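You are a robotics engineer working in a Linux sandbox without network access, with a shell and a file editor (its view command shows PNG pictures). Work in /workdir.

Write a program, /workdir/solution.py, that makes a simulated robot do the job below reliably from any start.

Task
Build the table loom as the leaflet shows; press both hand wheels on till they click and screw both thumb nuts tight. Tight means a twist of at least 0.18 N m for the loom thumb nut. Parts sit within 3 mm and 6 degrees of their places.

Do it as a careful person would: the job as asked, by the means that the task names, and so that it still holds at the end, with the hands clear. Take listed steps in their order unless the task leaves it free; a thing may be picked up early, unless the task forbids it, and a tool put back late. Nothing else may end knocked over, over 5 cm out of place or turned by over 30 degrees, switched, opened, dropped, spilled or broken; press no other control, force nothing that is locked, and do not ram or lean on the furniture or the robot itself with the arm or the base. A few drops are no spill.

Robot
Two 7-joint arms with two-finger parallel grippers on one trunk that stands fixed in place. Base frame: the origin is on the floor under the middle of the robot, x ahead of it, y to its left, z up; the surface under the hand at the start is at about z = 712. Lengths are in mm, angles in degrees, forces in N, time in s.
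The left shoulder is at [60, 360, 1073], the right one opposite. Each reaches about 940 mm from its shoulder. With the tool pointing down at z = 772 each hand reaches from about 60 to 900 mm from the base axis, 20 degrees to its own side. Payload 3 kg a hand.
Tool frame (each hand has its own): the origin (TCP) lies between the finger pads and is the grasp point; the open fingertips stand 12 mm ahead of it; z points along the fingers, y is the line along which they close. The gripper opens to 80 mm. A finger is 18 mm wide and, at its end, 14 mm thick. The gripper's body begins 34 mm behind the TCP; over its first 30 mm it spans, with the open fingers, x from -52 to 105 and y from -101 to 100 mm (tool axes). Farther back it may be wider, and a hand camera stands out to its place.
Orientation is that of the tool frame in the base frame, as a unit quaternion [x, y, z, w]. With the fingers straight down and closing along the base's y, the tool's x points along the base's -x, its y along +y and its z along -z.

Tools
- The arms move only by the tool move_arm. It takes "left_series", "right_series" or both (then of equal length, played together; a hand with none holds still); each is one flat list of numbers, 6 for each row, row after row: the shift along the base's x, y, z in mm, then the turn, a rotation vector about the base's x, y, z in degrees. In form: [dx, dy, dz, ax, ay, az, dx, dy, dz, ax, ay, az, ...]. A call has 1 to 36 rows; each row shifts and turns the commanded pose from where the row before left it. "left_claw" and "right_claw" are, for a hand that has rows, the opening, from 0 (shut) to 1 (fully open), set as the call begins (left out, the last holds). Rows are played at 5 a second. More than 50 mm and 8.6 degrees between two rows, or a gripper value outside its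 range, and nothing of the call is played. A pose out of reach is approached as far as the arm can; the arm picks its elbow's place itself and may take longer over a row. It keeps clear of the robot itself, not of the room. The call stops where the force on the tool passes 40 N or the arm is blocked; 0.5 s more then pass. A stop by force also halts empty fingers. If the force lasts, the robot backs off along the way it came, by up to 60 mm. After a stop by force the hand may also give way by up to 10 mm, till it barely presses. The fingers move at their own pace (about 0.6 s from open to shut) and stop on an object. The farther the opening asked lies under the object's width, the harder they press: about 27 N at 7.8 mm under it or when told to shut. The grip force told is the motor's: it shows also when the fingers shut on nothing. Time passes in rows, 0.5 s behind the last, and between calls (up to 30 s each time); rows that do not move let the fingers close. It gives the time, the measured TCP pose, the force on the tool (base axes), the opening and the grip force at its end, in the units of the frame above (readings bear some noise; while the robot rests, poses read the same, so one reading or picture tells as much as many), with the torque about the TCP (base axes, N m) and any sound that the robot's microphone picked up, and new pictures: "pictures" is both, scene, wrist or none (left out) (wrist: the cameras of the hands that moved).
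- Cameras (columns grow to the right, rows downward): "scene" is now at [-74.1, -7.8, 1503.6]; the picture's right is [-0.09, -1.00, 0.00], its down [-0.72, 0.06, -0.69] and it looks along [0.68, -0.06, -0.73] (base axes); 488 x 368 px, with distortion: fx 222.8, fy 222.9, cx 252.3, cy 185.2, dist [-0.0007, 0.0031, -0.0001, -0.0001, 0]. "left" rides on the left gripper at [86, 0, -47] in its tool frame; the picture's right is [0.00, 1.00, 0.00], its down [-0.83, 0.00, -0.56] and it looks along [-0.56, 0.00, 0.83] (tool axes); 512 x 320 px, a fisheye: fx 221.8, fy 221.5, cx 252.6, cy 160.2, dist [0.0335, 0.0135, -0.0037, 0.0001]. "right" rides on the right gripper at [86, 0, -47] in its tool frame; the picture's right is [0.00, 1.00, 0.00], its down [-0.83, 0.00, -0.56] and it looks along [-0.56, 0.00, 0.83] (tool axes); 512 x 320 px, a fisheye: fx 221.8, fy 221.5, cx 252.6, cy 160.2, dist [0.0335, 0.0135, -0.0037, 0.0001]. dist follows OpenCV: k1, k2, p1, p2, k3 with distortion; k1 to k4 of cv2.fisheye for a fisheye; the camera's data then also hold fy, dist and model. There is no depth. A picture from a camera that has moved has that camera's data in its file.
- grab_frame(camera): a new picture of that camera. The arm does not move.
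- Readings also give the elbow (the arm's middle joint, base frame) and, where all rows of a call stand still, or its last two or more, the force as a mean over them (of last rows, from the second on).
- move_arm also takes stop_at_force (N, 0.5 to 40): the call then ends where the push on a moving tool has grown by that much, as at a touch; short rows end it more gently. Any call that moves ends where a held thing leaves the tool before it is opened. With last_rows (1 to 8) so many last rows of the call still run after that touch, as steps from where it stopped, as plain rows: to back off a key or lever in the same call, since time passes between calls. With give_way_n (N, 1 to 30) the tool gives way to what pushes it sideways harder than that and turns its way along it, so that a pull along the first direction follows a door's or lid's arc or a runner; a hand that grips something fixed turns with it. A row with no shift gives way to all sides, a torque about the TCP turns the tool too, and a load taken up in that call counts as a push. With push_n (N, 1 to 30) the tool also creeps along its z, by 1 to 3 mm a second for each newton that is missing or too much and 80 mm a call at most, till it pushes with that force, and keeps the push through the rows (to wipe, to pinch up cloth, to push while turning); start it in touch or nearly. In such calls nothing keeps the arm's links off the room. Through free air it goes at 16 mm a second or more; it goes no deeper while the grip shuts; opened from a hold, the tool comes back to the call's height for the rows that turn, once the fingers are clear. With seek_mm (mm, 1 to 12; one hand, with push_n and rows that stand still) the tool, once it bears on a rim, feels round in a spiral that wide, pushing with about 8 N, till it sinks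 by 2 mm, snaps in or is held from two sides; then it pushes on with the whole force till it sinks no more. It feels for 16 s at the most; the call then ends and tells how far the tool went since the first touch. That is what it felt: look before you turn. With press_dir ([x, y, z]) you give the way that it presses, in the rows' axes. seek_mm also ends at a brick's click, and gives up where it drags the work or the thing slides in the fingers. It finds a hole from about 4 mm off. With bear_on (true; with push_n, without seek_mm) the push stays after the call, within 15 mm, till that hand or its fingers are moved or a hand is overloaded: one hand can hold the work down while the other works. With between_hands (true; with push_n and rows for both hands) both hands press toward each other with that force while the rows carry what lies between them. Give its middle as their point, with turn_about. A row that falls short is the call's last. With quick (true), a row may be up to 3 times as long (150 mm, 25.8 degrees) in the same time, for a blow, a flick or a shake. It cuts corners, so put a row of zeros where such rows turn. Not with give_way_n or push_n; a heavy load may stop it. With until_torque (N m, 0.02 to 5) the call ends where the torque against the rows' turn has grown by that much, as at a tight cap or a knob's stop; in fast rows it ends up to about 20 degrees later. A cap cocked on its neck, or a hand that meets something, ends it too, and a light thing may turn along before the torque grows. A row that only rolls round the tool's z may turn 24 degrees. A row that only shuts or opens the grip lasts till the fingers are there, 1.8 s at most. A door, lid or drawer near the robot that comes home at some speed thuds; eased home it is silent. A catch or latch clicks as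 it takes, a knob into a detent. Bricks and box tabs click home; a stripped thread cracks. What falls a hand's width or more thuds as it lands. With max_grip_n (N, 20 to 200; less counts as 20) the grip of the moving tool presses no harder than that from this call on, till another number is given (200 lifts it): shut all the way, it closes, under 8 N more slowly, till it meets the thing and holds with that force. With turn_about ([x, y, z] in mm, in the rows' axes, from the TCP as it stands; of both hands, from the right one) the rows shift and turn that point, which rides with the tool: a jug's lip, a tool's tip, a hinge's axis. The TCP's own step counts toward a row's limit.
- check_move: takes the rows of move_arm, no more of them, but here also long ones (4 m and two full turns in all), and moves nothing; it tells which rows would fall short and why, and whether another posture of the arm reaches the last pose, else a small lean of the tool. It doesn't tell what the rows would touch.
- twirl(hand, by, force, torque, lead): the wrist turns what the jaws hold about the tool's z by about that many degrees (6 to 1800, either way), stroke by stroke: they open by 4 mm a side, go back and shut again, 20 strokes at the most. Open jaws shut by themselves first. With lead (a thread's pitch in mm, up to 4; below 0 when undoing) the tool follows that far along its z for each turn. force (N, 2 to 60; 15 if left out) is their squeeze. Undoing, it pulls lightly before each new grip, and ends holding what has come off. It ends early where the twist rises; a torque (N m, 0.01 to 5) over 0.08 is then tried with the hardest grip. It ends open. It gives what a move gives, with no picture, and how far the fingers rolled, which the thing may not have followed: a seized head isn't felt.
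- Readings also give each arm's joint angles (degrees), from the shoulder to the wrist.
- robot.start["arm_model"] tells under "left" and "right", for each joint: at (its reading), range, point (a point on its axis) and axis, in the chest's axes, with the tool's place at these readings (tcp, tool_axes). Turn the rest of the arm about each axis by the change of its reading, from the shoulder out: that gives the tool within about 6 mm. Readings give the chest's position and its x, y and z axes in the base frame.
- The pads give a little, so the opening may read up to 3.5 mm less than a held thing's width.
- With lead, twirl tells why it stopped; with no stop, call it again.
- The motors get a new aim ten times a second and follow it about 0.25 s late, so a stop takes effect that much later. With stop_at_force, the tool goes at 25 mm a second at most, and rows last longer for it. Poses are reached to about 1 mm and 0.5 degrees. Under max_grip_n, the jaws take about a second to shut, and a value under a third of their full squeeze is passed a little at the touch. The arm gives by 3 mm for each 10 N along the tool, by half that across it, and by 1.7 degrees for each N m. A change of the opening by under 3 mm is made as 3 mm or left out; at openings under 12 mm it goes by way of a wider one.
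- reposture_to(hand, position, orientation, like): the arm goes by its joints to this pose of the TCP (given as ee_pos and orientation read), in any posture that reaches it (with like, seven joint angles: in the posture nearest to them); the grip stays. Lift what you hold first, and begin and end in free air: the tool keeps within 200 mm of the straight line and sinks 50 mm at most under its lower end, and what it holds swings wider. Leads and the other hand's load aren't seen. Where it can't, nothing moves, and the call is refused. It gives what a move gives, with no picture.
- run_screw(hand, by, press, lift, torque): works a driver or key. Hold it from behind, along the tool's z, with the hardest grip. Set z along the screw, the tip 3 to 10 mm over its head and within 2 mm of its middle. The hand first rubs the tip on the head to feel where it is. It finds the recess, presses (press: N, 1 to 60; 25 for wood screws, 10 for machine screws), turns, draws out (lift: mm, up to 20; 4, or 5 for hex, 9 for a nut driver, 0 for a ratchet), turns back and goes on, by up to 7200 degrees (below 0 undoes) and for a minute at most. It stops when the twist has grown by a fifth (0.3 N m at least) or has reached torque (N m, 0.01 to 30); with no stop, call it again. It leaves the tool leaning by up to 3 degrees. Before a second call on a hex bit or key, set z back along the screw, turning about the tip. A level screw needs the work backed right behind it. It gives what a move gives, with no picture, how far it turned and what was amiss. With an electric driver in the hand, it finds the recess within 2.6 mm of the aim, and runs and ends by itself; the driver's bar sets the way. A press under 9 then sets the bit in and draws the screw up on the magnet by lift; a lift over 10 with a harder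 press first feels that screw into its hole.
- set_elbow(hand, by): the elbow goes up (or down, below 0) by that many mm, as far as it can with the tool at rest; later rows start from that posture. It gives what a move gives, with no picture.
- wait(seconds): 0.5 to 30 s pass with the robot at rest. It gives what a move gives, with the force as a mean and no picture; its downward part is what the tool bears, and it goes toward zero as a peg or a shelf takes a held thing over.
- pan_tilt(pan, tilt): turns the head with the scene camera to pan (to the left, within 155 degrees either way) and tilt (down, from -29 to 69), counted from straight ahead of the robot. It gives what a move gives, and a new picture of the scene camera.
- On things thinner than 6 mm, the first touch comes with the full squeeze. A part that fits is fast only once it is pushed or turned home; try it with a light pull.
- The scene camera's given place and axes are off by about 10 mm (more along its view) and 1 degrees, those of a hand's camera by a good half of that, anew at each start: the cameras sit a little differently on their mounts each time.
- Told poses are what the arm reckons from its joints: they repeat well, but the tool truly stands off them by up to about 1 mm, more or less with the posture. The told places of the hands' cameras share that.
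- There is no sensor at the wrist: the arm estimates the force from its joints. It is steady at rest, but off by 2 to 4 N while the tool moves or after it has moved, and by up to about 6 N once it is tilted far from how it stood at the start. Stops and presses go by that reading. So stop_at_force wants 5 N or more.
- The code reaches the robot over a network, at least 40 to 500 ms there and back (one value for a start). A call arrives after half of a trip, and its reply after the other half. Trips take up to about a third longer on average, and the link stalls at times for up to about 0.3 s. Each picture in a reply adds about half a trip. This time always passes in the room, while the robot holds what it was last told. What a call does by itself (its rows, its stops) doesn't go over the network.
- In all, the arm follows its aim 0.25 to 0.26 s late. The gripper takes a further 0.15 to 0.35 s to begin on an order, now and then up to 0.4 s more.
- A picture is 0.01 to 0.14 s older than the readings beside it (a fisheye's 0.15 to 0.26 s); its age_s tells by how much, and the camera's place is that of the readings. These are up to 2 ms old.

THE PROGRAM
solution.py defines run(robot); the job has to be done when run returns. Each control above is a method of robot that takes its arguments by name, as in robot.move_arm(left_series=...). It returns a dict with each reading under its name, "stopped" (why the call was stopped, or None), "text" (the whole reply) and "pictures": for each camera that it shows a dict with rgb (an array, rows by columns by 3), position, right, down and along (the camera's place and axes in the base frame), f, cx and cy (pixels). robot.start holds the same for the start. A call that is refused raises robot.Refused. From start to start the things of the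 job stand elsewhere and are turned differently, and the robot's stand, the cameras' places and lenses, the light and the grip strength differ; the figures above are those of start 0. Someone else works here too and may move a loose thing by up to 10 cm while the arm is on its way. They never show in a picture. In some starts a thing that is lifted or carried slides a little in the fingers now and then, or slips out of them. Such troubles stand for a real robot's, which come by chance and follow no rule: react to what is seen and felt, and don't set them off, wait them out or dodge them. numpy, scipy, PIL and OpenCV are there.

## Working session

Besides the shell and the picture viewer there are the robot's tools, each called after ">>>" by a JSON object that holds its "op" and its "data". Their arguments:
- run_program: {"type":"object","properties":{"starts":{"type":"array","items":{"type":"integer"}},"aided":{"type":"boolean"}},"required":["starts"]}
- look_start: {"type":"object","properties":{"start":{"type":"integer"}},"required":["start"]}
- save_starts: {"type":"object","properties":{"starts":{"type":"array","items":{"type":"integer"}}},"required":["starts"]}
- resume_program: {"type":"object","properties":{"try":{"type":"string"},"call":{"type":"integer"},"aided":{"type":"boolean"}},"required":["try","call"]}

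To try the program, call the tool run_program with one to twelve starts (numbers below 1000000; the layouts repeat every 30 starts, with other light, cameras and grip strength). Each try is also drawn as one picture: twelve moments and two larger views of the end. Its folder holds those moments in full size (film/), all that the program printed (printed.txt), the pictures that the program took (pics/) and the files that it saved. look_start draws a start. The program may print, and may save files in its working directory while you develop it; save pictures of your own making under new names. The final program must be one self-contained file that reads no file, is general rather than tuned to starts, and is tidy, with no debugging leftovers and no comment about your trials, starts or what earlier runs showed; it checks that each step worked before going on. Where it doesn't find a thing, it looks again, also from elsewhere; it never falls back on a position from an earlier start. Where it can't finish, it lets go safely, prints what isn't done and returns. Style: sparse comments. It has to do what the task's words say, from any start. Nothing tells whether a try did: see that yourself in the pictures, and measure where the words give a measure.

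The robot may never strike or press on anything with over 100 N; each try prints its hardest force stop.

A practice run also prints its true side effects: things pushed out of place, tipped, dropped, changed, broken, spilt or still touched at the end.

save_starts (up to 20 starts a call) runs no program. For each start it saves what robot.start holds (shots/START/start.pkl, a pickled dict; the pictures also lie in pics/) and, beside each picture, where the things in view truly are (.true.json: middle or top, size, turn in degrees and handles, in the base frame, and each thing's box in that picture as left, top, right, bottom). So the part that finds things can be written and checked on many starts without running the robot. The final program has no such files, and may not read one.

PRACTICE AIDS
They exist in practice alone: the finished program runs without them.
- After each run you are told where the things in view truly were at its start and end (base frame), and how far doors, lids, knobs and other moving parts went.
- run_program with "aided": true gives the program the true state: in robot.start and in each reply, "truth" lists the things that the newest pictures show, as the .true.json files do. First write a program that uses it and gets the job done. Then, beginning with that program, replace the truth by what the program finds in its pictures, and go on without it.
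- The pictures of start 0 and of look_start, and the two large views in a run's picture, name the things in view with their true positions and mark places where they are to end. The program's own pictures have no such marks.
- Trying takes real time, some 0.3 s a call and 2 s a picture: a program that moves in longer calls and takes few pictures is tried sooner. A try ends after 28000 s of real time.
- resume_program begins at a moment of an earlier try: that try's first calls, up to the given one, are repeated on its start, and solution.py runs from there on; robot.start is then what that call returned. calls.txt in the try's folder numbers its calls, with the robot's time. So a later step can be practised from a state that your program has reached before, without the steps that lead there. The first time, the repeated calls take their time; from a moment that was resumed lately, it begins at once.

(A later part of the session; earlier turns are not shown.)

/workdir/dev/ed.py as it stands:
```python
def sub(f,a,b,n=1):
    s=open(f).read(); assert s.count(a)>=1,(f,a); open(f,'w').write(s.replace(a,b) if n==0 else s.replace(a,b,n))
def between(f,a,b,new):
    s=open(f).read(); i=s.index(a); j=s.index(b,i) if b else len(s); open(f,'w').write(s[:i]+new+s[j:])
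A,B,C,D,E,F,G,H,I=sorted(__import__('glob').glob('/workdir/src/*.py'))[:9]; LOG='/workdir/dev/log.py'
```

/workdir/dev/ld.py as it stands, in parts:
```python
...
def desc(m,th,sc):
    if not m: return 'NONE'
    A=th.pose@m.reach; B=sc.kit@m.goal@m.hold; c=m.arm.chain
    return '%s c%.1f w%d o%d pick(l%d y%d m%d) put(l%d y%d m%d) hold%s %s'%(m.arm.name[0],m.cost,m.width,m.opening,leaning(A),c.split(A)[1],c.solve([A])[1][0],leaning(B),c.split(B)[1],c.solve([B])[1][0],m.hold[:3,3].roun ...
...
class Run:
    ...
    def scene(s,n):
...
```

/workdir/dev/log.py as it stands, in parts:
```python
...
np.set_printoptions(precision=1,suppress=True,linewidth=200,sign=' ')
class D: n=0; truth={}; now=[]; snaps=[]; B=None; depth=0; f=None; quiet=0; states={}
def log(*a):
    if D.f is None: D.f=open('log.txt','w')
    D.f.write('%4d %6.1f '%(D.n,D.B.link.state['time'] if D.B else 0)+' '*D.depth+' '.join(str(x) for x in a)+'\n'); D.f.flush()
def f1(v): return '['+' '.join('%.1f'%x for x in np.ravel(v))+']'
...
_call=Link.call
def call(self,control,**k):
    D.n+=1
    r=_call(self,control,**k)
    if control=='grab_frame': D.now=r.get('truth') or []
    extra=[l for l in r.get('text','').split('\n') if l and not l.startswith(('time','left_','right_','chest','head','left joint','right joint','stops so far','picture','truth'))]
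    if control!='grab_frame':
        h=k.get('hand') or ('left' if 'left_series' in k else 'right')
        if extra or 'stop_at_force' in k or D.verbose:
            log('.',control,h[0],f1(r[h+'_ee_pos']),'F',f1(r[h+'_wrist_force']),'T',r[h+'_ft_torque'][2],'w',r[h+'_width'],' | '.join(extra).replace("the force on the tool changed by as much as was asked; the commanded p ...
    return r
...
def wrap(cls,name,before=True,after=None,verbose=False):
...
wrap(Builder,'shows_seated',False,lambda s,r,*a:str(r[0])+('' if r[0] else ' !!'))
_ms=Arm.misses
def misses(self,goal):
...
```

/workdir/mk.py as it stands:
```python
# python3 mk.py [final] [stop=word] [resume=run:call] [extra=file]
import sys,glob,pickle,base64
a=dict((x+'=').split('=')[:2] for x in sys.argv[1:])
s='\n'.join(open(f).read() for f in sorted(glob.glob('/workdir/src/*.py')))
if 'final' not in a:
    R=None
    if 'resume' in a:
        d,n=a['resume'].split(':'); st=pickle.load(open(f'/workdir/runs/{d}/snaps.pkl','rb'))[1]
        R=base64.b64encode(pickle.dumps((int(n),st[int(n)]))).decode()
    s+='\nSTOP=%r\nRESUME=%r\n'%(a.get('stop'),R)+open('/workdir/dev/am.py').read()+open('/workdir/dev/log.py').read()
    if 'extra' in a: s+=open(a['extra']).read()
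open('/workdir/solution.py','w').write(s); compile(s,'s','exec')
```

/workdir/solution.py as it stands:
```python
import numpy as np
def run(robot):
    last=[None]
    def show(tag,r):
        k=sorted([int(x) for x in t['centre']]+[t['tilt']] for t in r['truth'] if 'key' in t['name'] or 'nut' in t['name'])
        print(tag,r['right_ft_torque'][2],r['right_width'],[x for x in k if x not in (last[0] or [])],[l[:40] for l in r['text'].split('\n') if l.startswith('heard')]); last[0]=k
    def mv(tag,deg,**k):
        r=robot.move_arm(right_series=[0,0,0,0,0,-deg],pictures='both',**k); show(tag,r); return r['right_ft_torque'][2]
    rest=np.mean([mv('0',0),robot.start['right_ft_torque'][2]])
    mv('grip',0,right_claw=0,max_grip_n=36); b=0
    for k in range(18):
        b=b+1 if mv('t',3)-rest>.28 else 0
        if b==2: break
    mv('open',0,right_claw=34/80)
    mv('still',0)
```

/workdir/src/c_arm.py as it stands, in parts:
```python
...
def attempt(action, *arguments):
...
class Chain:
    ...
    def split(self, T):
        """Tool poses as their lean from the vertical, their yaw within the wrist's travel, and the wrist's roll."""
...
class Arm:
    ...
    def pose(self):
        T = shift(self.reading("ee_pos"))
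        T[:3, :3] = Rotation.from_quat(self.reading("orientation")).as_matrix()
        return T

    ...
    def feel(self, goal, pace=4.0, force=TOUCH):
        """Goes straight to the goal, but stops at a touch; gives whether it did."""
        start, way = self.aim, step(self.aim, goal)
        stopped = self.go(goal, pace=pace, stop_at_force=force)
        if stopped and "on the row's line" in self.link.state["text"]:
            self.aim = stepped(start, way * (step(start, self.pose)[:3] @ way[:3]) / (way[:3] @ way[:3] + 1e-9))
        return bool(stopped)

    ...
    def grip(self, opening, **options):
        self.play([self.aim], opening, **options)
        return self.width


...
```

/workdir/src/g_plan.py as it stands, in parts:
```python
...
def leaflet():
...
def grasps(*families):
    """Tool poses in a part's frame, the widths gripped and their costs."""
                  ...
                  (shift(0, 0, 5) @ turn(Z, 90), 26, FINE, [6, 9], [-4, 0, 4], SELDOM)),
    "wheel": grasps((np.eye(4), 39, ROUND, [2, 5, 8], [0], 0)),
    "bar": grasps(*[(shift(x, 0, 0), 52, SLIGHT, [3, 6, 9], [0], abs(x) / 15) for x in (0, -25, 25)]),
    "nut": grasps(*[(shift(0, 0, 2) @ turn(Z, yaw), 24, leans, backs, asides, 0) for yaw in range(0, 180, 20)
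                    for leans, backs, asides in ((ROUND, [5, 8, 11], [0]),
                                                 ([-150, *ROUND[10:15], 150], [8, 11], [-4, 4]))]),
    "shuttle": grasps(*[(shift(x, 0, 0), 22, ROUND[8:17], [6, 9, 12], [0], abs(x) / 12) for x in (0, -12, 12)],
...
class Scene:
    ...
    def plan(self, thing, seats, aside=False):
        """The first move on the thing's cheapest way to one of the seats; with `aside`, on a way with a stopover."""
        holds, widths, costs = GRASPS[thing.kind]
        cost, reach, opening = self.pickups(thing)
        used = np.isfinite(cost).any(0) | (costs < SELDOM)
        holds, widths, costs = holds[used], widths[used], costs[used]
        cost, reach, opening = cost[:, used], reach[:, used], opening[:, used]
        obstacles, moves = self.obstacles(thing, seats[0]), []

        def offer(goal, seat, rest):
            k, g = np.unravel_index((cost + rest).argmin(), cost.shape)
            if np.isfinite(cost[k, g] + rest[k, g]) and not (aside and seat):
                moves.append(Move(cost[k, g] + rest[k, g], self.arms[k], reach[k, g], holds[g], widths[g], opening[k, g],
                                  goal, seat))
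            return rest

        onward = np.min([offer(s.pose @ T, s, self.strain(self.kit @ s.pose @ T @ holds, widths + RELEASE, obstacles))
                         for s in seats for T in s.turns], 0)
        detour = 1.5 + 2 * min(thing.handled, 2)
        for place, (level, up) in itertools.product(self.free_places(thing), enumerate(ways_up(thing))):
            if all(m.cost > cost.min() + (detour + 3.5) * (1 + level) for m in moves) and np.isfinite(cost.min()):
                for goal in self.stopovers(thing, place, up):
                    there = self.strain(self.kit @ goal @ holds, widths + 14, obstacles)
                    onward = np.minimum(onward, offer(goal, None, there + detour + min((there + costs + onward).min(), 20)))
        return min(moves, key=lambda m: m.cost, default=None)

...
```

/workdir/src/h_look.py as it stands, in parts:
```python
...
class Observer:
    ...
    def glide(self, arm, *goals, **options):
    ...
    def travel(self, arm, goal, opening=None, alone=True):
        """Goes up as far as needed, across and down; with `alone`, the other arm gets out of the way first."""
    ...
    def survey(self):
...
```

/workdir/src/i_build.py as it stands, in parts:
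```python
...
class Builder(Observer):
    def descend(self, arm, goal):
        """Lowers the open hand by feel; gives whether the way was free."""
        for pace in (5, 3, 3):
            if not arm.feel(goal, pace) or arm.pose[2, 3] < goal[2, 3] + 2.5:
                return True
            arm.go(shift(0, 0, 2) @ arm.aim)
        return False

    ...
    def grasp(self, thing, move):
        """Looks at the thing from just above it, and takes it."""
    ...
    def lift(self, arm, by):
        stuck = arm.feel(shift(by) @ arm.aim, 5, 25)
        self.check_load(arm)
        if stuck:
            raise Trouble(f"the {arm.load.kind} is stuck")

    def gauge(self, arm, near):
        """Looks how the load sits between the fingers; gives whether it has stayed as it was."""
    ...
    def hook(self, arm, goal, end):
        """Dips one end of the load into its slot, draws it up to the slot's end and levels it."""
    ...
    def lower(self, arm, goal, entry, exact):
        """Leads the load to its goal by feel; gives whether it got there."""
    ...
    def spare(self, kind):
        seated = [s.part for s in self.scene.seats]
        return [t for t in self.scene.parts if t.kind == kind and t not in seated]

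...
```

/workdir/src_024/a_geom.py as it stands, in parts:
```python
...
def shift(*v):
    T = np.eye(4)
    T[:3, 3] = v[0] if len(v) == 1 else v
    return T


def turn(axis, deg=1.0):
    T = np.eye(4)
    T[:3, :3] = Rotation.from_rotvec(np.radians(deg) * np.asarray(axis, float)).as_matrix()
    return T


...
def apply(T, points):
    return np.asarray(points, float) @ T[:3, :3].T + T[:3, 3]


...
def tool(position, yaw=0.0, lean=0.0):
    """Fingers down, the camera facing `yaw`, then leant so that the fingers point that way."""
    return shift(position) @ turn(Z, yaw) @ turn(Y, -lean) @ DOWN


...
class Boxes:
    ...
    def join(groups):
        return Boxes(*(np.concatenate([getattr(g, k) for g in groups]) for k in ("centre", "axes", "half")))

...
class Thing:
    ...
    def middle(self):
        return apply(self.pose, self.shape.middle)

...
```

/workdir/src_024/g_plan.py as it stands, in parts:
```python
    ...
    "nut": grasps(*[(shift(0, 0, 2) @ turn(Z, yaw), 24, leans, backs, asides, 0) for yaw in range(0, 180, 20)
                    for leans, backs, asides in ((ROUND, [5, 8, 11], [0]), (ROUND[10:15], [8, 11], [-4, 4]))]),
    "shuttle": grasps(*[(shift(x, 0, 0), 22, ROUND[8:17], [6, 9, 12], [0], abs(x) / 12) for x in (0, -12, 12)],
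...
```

```bash
cd /workdir && cat > tmp/e.py <<'E'
exec(open('dev/ed.py').read())
sub(G,'(ROUND[10:15], [8, 11], [-4, 4])','([-150, *ROUND[10:15], 150], [8, 11], [-4, 4])')
sub(G,'for leans, backs, asides in ((ROUND, [5, 8, 11], [0]), (','for leans, backs, asides in ((ROUND, [5, 8, 11], [0]),\n                                                 (')
E
python3 tmp/e.py; export OMP_NUM_THREADS=1 OPENBLAS_NUM_THREADS=1; cat > dev/t30.py <<'E'
exec(open('dev/ld.py').read())
# planner on dropped things
R=Run('024_start73')
def at(kind):
    for n in sorted(R.S):
        st=R.S[n]['state']; l=st['arms'][R.S[n]['arm']=='right'][2]
        if l is not None and st['parts'][l][0]==kind and all(d for (i,d,p),s in zip(st['seats'],itertools.takewhile(lambda s:s.kind!=kind,leaflet()))): break
    sc=R.scene(n); th=sc.arm.load; sc.arm.load=None; return sc,th
def go(kind,pose,lift=0):
    sc,th=at(kind); pose=shift(0,0,MAT_Z+lift-apply(pose,th.shape.corners)[:,2].min())@pose; th.pose=sc.kit@pose; S=[s for s in sc.seats if s.kind==kind and not s.part][:4 if kind=='key' else 1]; out=[]
    for k in range(5):
        t0=time.time(); m=sc.plan(th,S); out.append(desc(m,th,sc)+' %.0fs'%(time.time()-t0))
        if not m and th.setbacks<3: th.setbacks=3; continue
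        if not m or m.seat: break
        th.pose=sc.kit@m.goal; th.handled+=1; th.setbacks=0
    print(kind,pose[:3,3].round(),'\n   '.join(out))
if __name__=='__main__':
    go('nut',shift(-167,-218,0)@turn(X,180)); go('shuttle',shift(-167,-60,0)@turn(Z,40)@turn(X,180)); go('key',shift(-150,120,0)@turn(X,180))
    go('side',shift(-61,353,0)@turn(X,-79)); go('side',shift(-50,280,0)@turn(X,40),5); go('side',shift(-100,0,0)@turn(Z,90)@turn(X,90),14); go('side',shift(0,0,0)@turn(Z,-90)@turn(X,90),14)
    go('wheel',shift(-120,-100,0)@turn(Y,90)); go('wheel',shift(-150,-300,0)@turn(Y,-90))
E
python3 dev/t30.py
```

```text
nut [-167. -218.   -7.] r c14.5 w24 o40 pick(l30 y0 m42) put(l59 y-30 m9) hold[  2.  -0. -10.] ('stage', [-170.0, 290.0, -2.0], 90) 18s
   r c4.6 w24 o40 pick(l30 y149 m29) put(l60 y-90 m26) hold[10.  0.  8.] far nut 1s
shuttle [-167.  -60.   -6.] NONE 5s
   NONE 5s
key [-150.  120.   -1.] NONE 15s
   NONE 14s
side [-61. 353.  -6.] l c6.0 w68 o75 pick(l38 y89 m41) put(l39 y0 m22) hold[-0. -5. 84.] near side 0s
side [-50. 280.   3.] NONE 0s
   NONE 0s
side [-100.    0.    6.] NONE 0s
   NONE 0s
side [0. 0. 6.] l c7.2 w68 o75 pick(l39 y-180 m21) put(l49 y0 m24) hold[ 0.  9. 86.] near side 0s
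wheel [-120. -100.   -6.] r c26.4 w39 o55 pick(l14 y0 m27) put(l15 y119 m47) hold[-8.  0. -2.] ('stage', [-170.0, -310.0, -6.0], 90) 3s
   r c26.1 w39 o55 pick(l0 y120 m42) put(l0 y120 m42) hold[-8.  0.  0.] ('stage', [-170.0, -310.0, -6.0], 90) 3s
   r c28.1 w39 o55 pick(l0 y120 m42) put(l0 y120 m42) hold[-8.  0.  0.] ('stage', [-170.0, -310.0, -6.0], 90) 3s
   r c28.1 w39 o55 pick(l0 y120 m42) put(l0 y120 m42) hold[-8.  0.  0.] ('stage', [-170.0, -310.0, -6.0], 90) 3s
   r c28.1 w39 o55 pick(l0 y120 m42) put(l0 y120 m42) hold[-8.  0.  0.] ('stage', [-170.0, -310.0, -6.0], 90) 3s
wheel [-150. -300.   -6.] r c26.4 w39 o55 pick(l14 y0 m27) put(l15 y119 m47) hold[8. 0. 2.] ('stage', [-170.0, -310.0, -6.0], 90) 3s
   r c26.1 w39 o55 pick(l0 y120 m42) put(l0 y120 m42) hold[8. 0. 0.] ('stage', [-170.0, -310.0, -6.0], 90) 3s
   r c28.1 w39 o55 pick(l0 y120 m42) put(l0 y120 m42) hold[8. 0. 0.] ('stage', [-170.0, -310.0, -6.0], 90) 3s
   r c28.1 w39 o55 pick(l0 y120 m42) put(l0 y120 m42) hold[8. 0. 0.] ('stage', [-170.0, -310.0, -6.0], 90) 3s
   r c28.1 w39 o55 pick(l0 y120 m42) put(l0 y120 m42) hold[8. 0. 0.] ('stage', [-170.0, -310.0, -6.0], 90) 3s
```

```bash
cd /workdir && cat > tmp/e.py <<'E'
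exec(open('dev/ed.py').read())
sub(G,'"wheel": grasps((np.eye(4), 39, ROUND, [2, 5, 8], [0], 0)),','"wheel": grasps((np.eye(4), 39, ROUND, [2, 5, 8], [0], 0), (np.eye(4), 39, FINE, [8], [-4, 4], SELDOM)),')
sub(G,'''                    onward = np.minimum(onward, offer(goal, None, there + detour + min((there + costs + onward).min(), 20)))''','''                    rest = min((there + costs + onward).min(), 15 + 8 * level)
                    onward = np.minimum(onward, offer(goal, None, there + detour + rest))''')
# harness: call cap, watch the loom while tightening, fault injection
sub(LOG,'''    D.n+=1
    r=_call(self,control,**k)
''','''    D.n+=1
    if D.n>D.cap: print('CAP'); raise KeyboardInterrupt
    if D.watch is not None and control=='move_arm': k['pictures']='scene'
    r=_call(self,control,**k)
    if D.watch is not None and control=='move_arm':
        out=[]
        for t in r.get('truth') or []:
            c=np.array(t['centre'])-D.B.scene.kit[:3,3].round(); key=(t['name'].split()[-1],c[0]>20,int(c[1]>40)-int(c[1]<-40)); o=D.watch.get(key,(c,t['tilt'])); D.watch[key]=o
            if 'nut' not in key[0] and (np.abs(c-o[0]).max()>1.5 or abs(t['tilt']-o[1])>3): out.append('%s%s t%d'%(key[0],c.astype(int).tolist(),t['tilt'])); D.watch[key]=c,t['tilt']
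        h='left' if 'left_series' in k else 'right'
        if out: log('watch','claw' if h+'_claw' in k else 'stroke' if 'until_torque' in k else 'move','w',r[h+'_width'],'F',f1(r[h+'_wrist_force']),*out)
''')
sub(LOG,'class D: n=0;','class D: n=0; cap=1300; watch=None;')
sub(LOG,"_ms=Arm.misses","""wrap(Builder,'hook',after=lambda s,r,*a:'touched !!' if r else 'free',before=False)
_ti=Builder.tighten
def tighten(self,seat):
    D.watch={} if 'truth' in self.link.state else None
    try: return _ti(self,seat)
    finally: D.watch=None; log('turned',seat.turned)
Builder.tighten=tighten
_ms=Arm.misses""")
E
python3 tmp/e.py; export OMP_NUM_THREADS=1 OPENBLAS_NUM_THREADS=1; cat > dev/x9.py <<'E'

# experiment: tolerance of the hooked and the plain side insertion; width of a deep heddle grip
def build(self):
    self.survey(); sc=self.scene; rng=np.random.default_rng(int(self.link.robot.start['left_ee_pos'][0]*10))
    h=self.spare('yellow heddle')[0]; arm=self.arms[0]; P=h.pose@tool((0,0,60),0,10)
    self.travel(arm,shift(0,0,50)@P,25); self.descend(arm,P); print('deep width',arm.grip(0)); arm.grip(25); arm.go(shift(0,0,60)@P,pace=15)
    th=max(self.spare('side'),key=lambda t:t.middle[1]); seat=sc.seats[0]; m=sc.plan(th,[seat]); arm=m.arm
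    self.grasp(th,m); self.lift(arm,25*Z); before=shift(seat.entry)@m.goal; near=apply(sc.kit,m.goal[:3,3])
    self.travel(arm,shift(0,0,20)@sc.kit@before@arm.hold); self.gauge(arm,near); out=[]
    for k,(x,y) in enumerate([(0,0),(0,0),(0,1),(0,-1),(1,0),(-1,0),(0,2),(0,-2),(1,1),(-1,-1),(2,0),(-2,0),(0,3),(0,-3)]):
        for _ in range(2):
            self.glide(arm,sc.kit@before@arm.hold,pace=10,rest=1); self.gauge(arm,near)
        a=shift(x,y*m.goal[1,0],0); self.glide(arm,sc.kit@a@before@arm.hold); start=arm.aim; log('TRY',x,y)
        t=self.hook(arm,sc.kit@a@m.goal,1); r=self.lower(arm,sc.kit@a@m.goal,sc.kit[:3,:3]@seat.entry,True)
        out.append('%d,%d:%s%s'%(x,y,'t'*t,'+' if r else 'FAIL'))
        arm.go(shift(0,0,1.5)@arm.aim) if not r else arm.go(shift(0,0,2)@sc.kit@m.goal@arm.hold)
        arm.feel(shift(0,0,15 if r else 5)@arm.aim,5,25)
        if not r and k>9: break
    print(*out)
Builder.build=lambda self: attempt(build,self)
Builder.undone=lambda self: []
E
python3 mk.py extra=dev/x9.py; cat > tmp/q.py <<'E'
__name__='x'; exec(open('dev/t30.py').read())
go('wheel',shift(-120,-100,0)@turn(Y,90)); go('wheel',shift(-150,-300,0)@turn(Y,-90)); go('key',shift(-135,200,0)@turn(X,180)); go('key',shift(-150,-100,0)@turn(Z,30)@turn(X,180))
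E
python3 tmp/q.py
```

```text
wheel [-120. -100.   -6.] r c29.4 w39 o55 pick(l14 y0 m27) put(l15 y119 m47) hold[-8.  0. -2.] ('stage', [-170.0, -310.0, -6.0], 90) 2s
   r c15.4 w39 o55 pick(l23 y-59 m23) put(l65 y179 m4) hold[-9.  0. -0.] ('stage', [-170.0, 290.0, 6.0], 0) 1s
   r c1.6 w39 o55 pick(l14 y0 m40) put(l21 y1 m42) hold[-1.  0.  2.] left wheel 0s
wheel [-150. -300.   -6.] r c14.1 w39 o55 pick(l27 y0 m8) put(l61 y179 m9) hold[9. 0. 0.] ('stage', [-170.0, 290.0, 6.0], 0) 3s
   l c1.7 w39 o55 pick(l15 y0 m42) put(l21 y-178 m33) hold[-1.  0.  2.] left wheel 0s
key [-135.  200.   -1.] NONE 8s
   NONE 14s
key [-150. -100.   -1.] NONE 7s
   NONE 7s
```

>>> {"op": "run_program", "data": {"starts": [62,64,71,46,65,66], "aided": true}}

```text
start 62: the program ran to its end; ended at 104 s after 49 calls; force stops 0; side effects: none; picture: runs/026_start62/film.png
truly, at the start (base frame, mm): loom side middle [665.0, 235.0, 784.0], turned 0.0 degrees; loom side middle [665.0, 175.0, 784.0], turned 0.0 degrees; loom beam middle [727.0, -284.0, 731.0], turned -90.0 degrees; loom rod middle [735.0, -404.0, 726.0], turned -90.0 degrees; blue heddle middle [740.0, 115.0, 757.0], turned -90.0 degrees; loom beam middle [727.0, -344.0, 731.0], turned -90.0 degrees; loom rod middle [735.0, -454.0, 726.0], turned -90.0 degrees; yellow heddle middle [740.0, 60.0, 757.0], turned -90.0 degrees; bearing key middle [645.0, 108.0, 731.0], turned -70.0 degrees; bearing key middle [516.0, 120.0, 731.0], turned -105.0 degrees; bearing key middle [652.0, 300.0, 725.0], turned 153.0 degrees; loom top bar middle [543.0, -80.0, 731.0], turned 0.0 degrees; loom shuttle middle [513.0, -243.0, 726.0], turned -13.0 degrees; loom hand wheel middle [580.0, -284.0, 738.0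], turned -90.0 degrees; loom thumb nut middle [512.0, -343.0, 724.0], turned 123.0 degrees; loom hand wheel middle [580.0, -344.0, 738.0], turned -90.0 degrees
truly, at the end (base frame, mm): loom side middle [664.0, 235.0, 785.0], turned 0.0 degrees; loom side middle [665.0, 175.0, 784.0], turned 0.0 degrees; loom beam middle [728.0, -284.0, 731.0], turned -90.0 degrees; loom rod middle [735.0, -404.0, 726.0], turned -90.0 degrees; blue heddle middle [740.0, 115.0, 757.0], turned -90.0 degrees; loom beam middle [727.0, -344.0, 731.0], turned -90.0 degrees; loom rod middle [735.0, -454.0, 726.0], turned -90.0 degrees; yellow heddle middle [740.0, 60.0, 757.0], turned -90.0 degrees; bearing key middle [645.0, 108.0, 731.0], turned -70.0 degrees; bearing key middle [833.0, 42.0, 725.0], turned 0.0 degrees; bearing key middle [516.0, 120.0, 731.0], turned -105.0 degrees; bearing key middle [652.0, 300.0, 725.0], turned 153.0 degrees; loom top bar middle [543.0, -80.0, 731.0], turned 0.0 degrees; loom shuttle middle [513.0, -243.0, 726.0], turned -13.0 degrees; loom hand wheel middle [580.0, -284.0, 738.0], turned -90.0 degrees; loom thumb nut middle [512.0, -343.0, 724.0], turned 123.0 degrees
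deep width 2.0
Setback: lost the side.
The loom is built.

start 64: the program ran to its end; ended at 287 s after 206 calls; force stops 0; side effects: loom side0 is still touched; picture: runs/026_start64/film.png
truly, at the start (base frame, mm): loom side middle [665.0, 135.0, 784.0], turned 0.0 degrees; loom side middle [665.0, 75.0, 784.0], turned 0.0 degrees; loom beam middle [727.0, -385.0, 731.0], turned -90.0 degrees; loom rod middle [735.0, -505.0, 726.0], turned -90.0 degrees; blue heddle middle [740.0, 15.0, 757.0], turned -90.0 degrees; loom beam middle [727.0, -445.0, 731.0], turned -90.0 degrees; loom rod middle [735.0, -555.0, 726.0], turned -90.0 degrees; yellow heddle middle [740.0, -40.0, 757.0], turned -90.0 degrees; bearing key middle [585.0, -76.0, 731.0], turned 11.0 degrees; bearing key middle [496.0, 48.0, 725.0], turned 82.0 degrees; bearing key middle [513.0, -62.0, 731.0], turned -116.0 degrees; bearing key middle [828.0, -134.0, 725.0], turned -92.0 degrees; loom top bar middle [543.0, -180.0, 731.0], turned 0.0 degrees; loom shuttle middle [546.0, -548.0, 726.0], turned 56.0 degrees; loom hand wheel middle [580.0, -384.0, 738.0], turned -90.0 degrees; loom thumb nut middle [834.0, -571.0, 718.0], turned 144.0 degrees
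truly, at the end (base frame, mm): loom side middle [656.0, -208.0, 805.0], turned 90.0 degrees; loom side middle [665.0, 75.0, 784.0], turned 0.0 degrees; loom beam middle [727.0, -384.0, 731.0], turned -90.0 degrees; loom rod middle [735.0, -504.0, 726.0], turned -90.0 degrees; blue heddle middle [740.0, 15.0, 757.0], turned -90.0 degrees; loom beam middle [727.0, -444.0, 731.0], turned -90.0 degrees; loom rod middle [735.0, -554.0, 726.0], turned -90.0 degrees; yellow heddle middle [750.0, -33.0, 733.0], turned -84.0 degrees; bearing key middle [585.0, -76.0, 731.0], turned 11.0 degrees; bearing key middle [496.0, 48.0, 725.0], turned 82.0 degrees; bearing key middle [513.0, -62.0, 731.0], turned -116.0 degrees; bearing key middle [828.0, -134.0, 725.0], turned -92.0 degrees; loom top bar middle [543.0, -180.0, 731.0], turned 0.0 degrees; loom shuttle middle [546.0, -548.0, 726.0], turned 56.0 degrees; loom hand wheel middle [580.0, -384.0, 738.0], turned -90.0 degrees; loom thumb nut middle [834.0, -571.0, 718.0], turned 144.0 degrees
deep width 2.0
0,0:+ 0,0:+ 0,1:+ 0,-1:+ 1,0:+ -1,0:+ 0,2:+ 0,-2:+ 1,1:+ -1,-1:+ 2,0:+ -2,0:+ 0,3:+ 0,-3:t+
The loom is built.

start 71: the program ran to its end; ended at 293 s after 216 calls; force stops 0; side effects: loom side0 is still touched; picture: runs/026_start71/film.png
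truly, at the start (base frame, mm): loom side middle [665.0, 235.0, 784.0], turned 0.0 degrees; loom side middle [665.0, 175.0, 784.0], turned 0.0 degrees; loom beam middle [727.0, -285.0, 731.0], turned -90.0 degrees; loom rod middle [735.0, -405.0, 726.0], turned -90.0 degrees; blue heddle middle [740.0, 115.0, 757.0], turned -90.0 degrees; loom beam middle [727.0, -345.0, 731.0], turned -90.0 degrees; loom rod middle [735.0, -455.0, 726.0], turned -90.0 degrees; yellow heddle middle [740.0, 60.0, 757.0], turned -90.0 degrees; bearing key middle [834.0, -22.0, 725.0], turned 1.0 degrees; bearing key middle [576.0, 114.0, 727.0], turned 109.0 degrees; bearing key middle [637.0, 133.0, 731.0], turned -139.0 degrees; bearing key middle [603.0, 20.0, 731.0], turned 105.0 degrees; loom top bar middle [543.0, -80.0, 731.0], turned 0.0 degrees; loom shuttle middle [534.0, -224.0, 726.0], turned -174.0 degrees; loom hand wheel middle [580.0, -284.0, 738.0], turned -90.0 degrees; loom thumb nut middle [515.0, -326.0, 724.0], turned 148.0 degrees
truly, at the end (base frame, mm): loom side middle [658.0, -114.0, 810.0], turned -90.0 degrees; loom side middle [665.0, 175.0, 784.0], turned 0.0 degrees; loom beam middle [728.0, -285.0, 731.0], turned -90.0 degrees; loom rod middle [735.0, -405.0, 726.0], turned -90.0 degrees; blue heddle middle [740.0, 115.0, 757.0], turned -90.0 degrees; loom beam middle [728.0, -345.0, 731.0], turned -90.0 degrees; loom rod middle [735.0, -455.0, 726.0], turned -90.0 degrees; yellow heddle middle [741.0, 64.0, 758.0], turned -90.0 degrees; bearing key middle [834.0, -22.0, 725.0], turned 1.0 degrees; bearing key middle [576.0, 114.0, 727.0], turned 109.0 degrees; bearing key middle [637.0, 133.0, 731.0], turned -139.0 degrees; bearing key middle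 [603.0, 20.0, 731.0], turned 105.0 degrees; loom top bar middle [543.0, -80.0, 731.0], turned 0.0 degrees; loom shuttle middle [534.0, -224.0, 726.0], turned -174.0 degrees; loom hand wheel middle [580.0, -284.0, 738.0], turned -90.0 degrees; loom thumb nut middle [515.0, -326.0, 724.0], turned 148.0 degrees
deep width 2.0
0,0:+ 0,0:+ 0,1:t+ 0,-1:+ 1,0:tFAIL -1,0:t+ 0,2:tFAIL 0,-2:t+ 1,1:tFAIL -1,-1:tFAIL 2,0:tFAIL
The loom is built.

start 46: the program ran to its end; ended at 280 s after 188 calls; force stops 0; side effects: loom side0 is still touched; picture: runs/026_start46/film.png
truly, at the start (base frame, mm): loom side middle [665.0, 235.0, 784.0], turned 0.0 degrees; loom side middle [665.0, 175.0, 784.0], turned 0.0 degrees; loom beam middle [727.0, -285.0, 731.0], turned -90.0 degrees; loom rod middle [735.0, -405.0, 726.0], turned -90.0 degrees; blue heddle middle [740.0, 115.0, 757.0], turned -90.0 degrees; loom beam middle [727.0, -345.0, 731.0], turned -90.0 degrees; loom rod middle [735.0, -455.0, 726.0], turned -90.0 degrees; yellow heddle middle [740.0, 60.0, 757.0], turned -90.0 degrees; bearing key middle [568.0, 102.0, 731.0], turned -117.0 degrees; bearing key middle [853.0, -77.0, 721.0], turned 98.0 degrees; bearing key middle [500.0, 42.0, 725.0], turned -143.0 degrees; bearing key middle [645.0, 281.0, 725.0], turned 130.0 degrees; loom top bar middle [543.0, -80.0, 731.0], turned 0.0 degrees; loom shuttle middle [521.0, -375.0, 726.0], turned -162.0 degrees; loom hand wheel middle [580.0, -284.0, 738.0], turned -90.0 degrees; loom thumb nut middle [603.0, -489.0, 724.0], turned -96.0 degrees
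truly, at the end (base frame, mm): loom side middle [658.0, -108.0, 801.0], turned -90.0 degrees; loom side middle [665.0, 175.0, 784.0], turned 0.0 degrees; loom beam middle [728.0, -285.0, 731.0], turned -90.0 degrees; loom rod middle [735.0, -405.0, 726.0], turned -90.0 degrees; blue heddle middle [740.0, 115.0, 757.0], turned -90.0 degrees; loom beam middle [727.0, -345.0, 731.0], turned -90.0 degrees; loom rod middle [735.0, -455.0, 726.0], turned -90.0 degrees; yellow heddle middle [741.0, 59.0, 757.0], turned -90.0 degrees; bearing key middle [568.0, 102.0, 731.0], turned -117.0 degrees; bearing key middle [853.0, -77.0, 721.0], turned 98.0 degrees; bearing key middle [500.0, 42.0, 725.0], turned -143.0 degrees; bearing key middle [645.0, 281.0, 725.0], turned 130.0 degrees; loom top bar middle [543.0, -80.0, 731.0], turned 0.0 degrees; loom shuttle middle [521.0, -375.0, 726.0], turned -162.0 degrees; loom hand wheel middle [580.0, -284.0, 738.0], turned -90.0 degrees; loom thumb nut middle [603.0, -489.0, 724.0], turned -96.0 degrees
deep width 2.0
0,0:+ 0,0:+ 0,1:+ 0,-1:+ 1,0:tFAIL -1,0:+ 0,2:+ 0,-2:FAIL 1,1:FAIL -1,-1:FAIL 2,0:FAIL
The loom is built.

start 65: the program ran to its end; ended at 303 s after 179 calls; force stops 0; side effects: loom side0 is still touched; picture: runs/026_start65/film.png
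truly, at the start (base frame, mm): loom side middle [665.0, 235.0, 784.0], turned 0.0 degrees; loom side middle [665.0, 175.0, 784.0], turned 0.0 degrees; loom beam middle [727.0, -285.0, 731.0], turned -90.0 degrees; loom rod middle [735.0, -405.0, 726.0], turned -90.0 degrees; blue heddle middle [740.0, 115.0, 757.0], turned -90.0 degrees; loom beam middle [727.0, -345.0, 731.0], turned -90.0 degrees; loom rod middle [735.0, -455.0, 726.0], turned -90.0 degrees; yellow heddle middle [740.0, 60.0, 757.0], turned -90.0 degrees; bearing key middle [596.0, 284.0, 725.0], turned 0.0 degrees; bearing key middle [501.0, 41.0, 725.0], turned -78.0 degrees; bearing key middle [689.0, 146.0, 731.0], turned -178.0 degrees; bearing key middle [835.0, 35.0, 725.0], turned 106.0 degrees; loom top bar middle [543.0, -80.0, 731.0], turned 0.0 degrees; loom shuttle middle [508.0, -210.0, 726.0], turned 40.0 degrees; loom hand wheel middle [580.0, -284.0, 738.0], turned -90.0 degrees; loom thumb nut middle [605.0, -430.0, 724.0], turned -90.0 degrees
truly, at the end (base frame, mm): loom side middle [658.0, -112.0, 805.0], turned -90.0 degrees; loom side middle [665.0, 175.0, 784.0], turned 0.0 degrees; loom beam middle [727.0, -285.0, 731.0], turned -90.0 degrees; loom rod middle [735.0, -405.0, 726.0], turned -90.0 degrees; blue heddle middle [740.0, 115.0, 757.0], turned -90.0 degrees; loom beam middle [727.0, -345.0, 731.0], turned -90.0 degrees; loom rod middle [735.0, -455.0, 726.0], turned -90.0 degrees; yellow heddle middle [740.0, 60.0, 757.0], turned -90.0 degrees; bearing key middle [596.0, 284.0, 725.0], turned 0.0 degrees; bearing key middle [501.0, 41.0, 725.0], turned -78.0 degrees; bearing key middle [689.0, 146.0, 731.0], turned -178.0 degrees; bearing key middle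 [835.0, 35.0, 725.0], turned 106.0 degrees; loom top bar middle [543.0, -80.0, 731.0], turned 0.0 degrees; loom shuttle middle [507.0, -210.0, 726.0], turned 39.0 degrees; loom hand wheel middle [580.0, -284.0, 738.0], turned -90.0 degrees; loom thumb nut middle [605.0, -430.0, 724.0], turned -90.0 degrees
deep width 9.2
0,0:+ 0,0:+ 0,1:+ 0,-1:+ 1,0:+ -1,0:+ 0,2:+ 0,-2:+ 1,1:+ -1,-1:+ 2,0:tFAIL
The loom is built.

start 66: the program ran to its end; ended at 280 s after 175 calls; force stops 0; side effects: loom side0 is still touched; picture: runs/026_start66/film.png
truly, at the start (base frame, mm): loom side middle [665.0, 235.0, 784.0], turned 0.0 degrees; loom side middle [665.0, 175.0, 784.0], turned 0.0 degrees; loom beam middle [727.0, -285.0, 731.0], turned -90.0 degrees; loom rod middle [735.0, -405.0, 726.0], turned -90.0 degrees; blue heddle middle [740.0, 115.0, 757.0], turned -90.0 degrees; loom beam middle [727.0, -345.0, 731.0], turned -90.0 degrees; loom rod middle [735.0, -455.0, 726.0], turned -90.0 degrees; yellow heddle middle [740.0, 60.0, 757.0], turned -90.0 degrees; bearing key middle [630.0, 73.0, 731.0], turned 119.0 degrees; bearing key middle [514.0, 35.0, 731.0], turned -171.0 degrees; bearing key middle [585.0, 42.0, 731.0], turned -102.0 degrees; bearing key middle [595.0, -207.0, 731.0], turned 51.0 degrees; loom top bar middle [543.0, -80.0, 731.0], turned 0.0 degrees; loom shuttle middle [613.0, -286.0, 726.0], turned 179.0 degrees; loom hand wheel middle [580.0, -284.0, 738.0], turned -90.0 degrees; loom thumb nut middle [699.0, -498.0, 719.0], turned 1.0 degrees
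truly, at the end (base frame, mm): loom side middle [657.0, -112.0, 804.0], turned -90.0 degrees; loom side middle [665.0, 175.0, 784.0], turned 0.0 degrees; loom beam middle [727.0, -285.0, 731.0], turned -90.0 degrees; loom rod middle [735.0, -405.0, 726.0], turned -90.0 degrees; blue heddle middle [740.0, 115.0, 757.0], turned -90.0 degrees; loom beam middle [727.0, -345.0, 731.0], turned -90.0 degrees; loom rod middle [735.0, -455.0, 726.0], turned -90.0 degrees; yellow heddle middle [740.0, 59.0, 757.0], turned -90.0 degrees; bearing key middle [630.0, 73.0, 731.0], turned 119.0 degrees; bearing key middle [514.0, 35.0, 731.0], turned -171.0 degrees; bearing key middle [585.0, 42.0, 731.0], turned -102.0 degrees; bearing key middle [595.0, -207.0, 731.0], turned 51.0 degrees; loom top bar middle [543.0, -80.0, 731.0], turned 0.0 degrees; loom shuttle middle [613.0, -286.0, 726.0], turned 179.0 degrees; loom hand wheel middle [580.0, -284.0, 738.0], turned -90.0 degrees; loom thumb nut middle [699.0, -498.0, 719.0], turned 1.0 degrees
deep width 9.2
0,0:+ 0,0:+ 0,1:+ 0,-1:+ 1,0:+ -1,0:+ 0,2:+ 0,-2:+ 1,1:+ -1,-1:+ 2,0:tFAIL
The loom is built.
```

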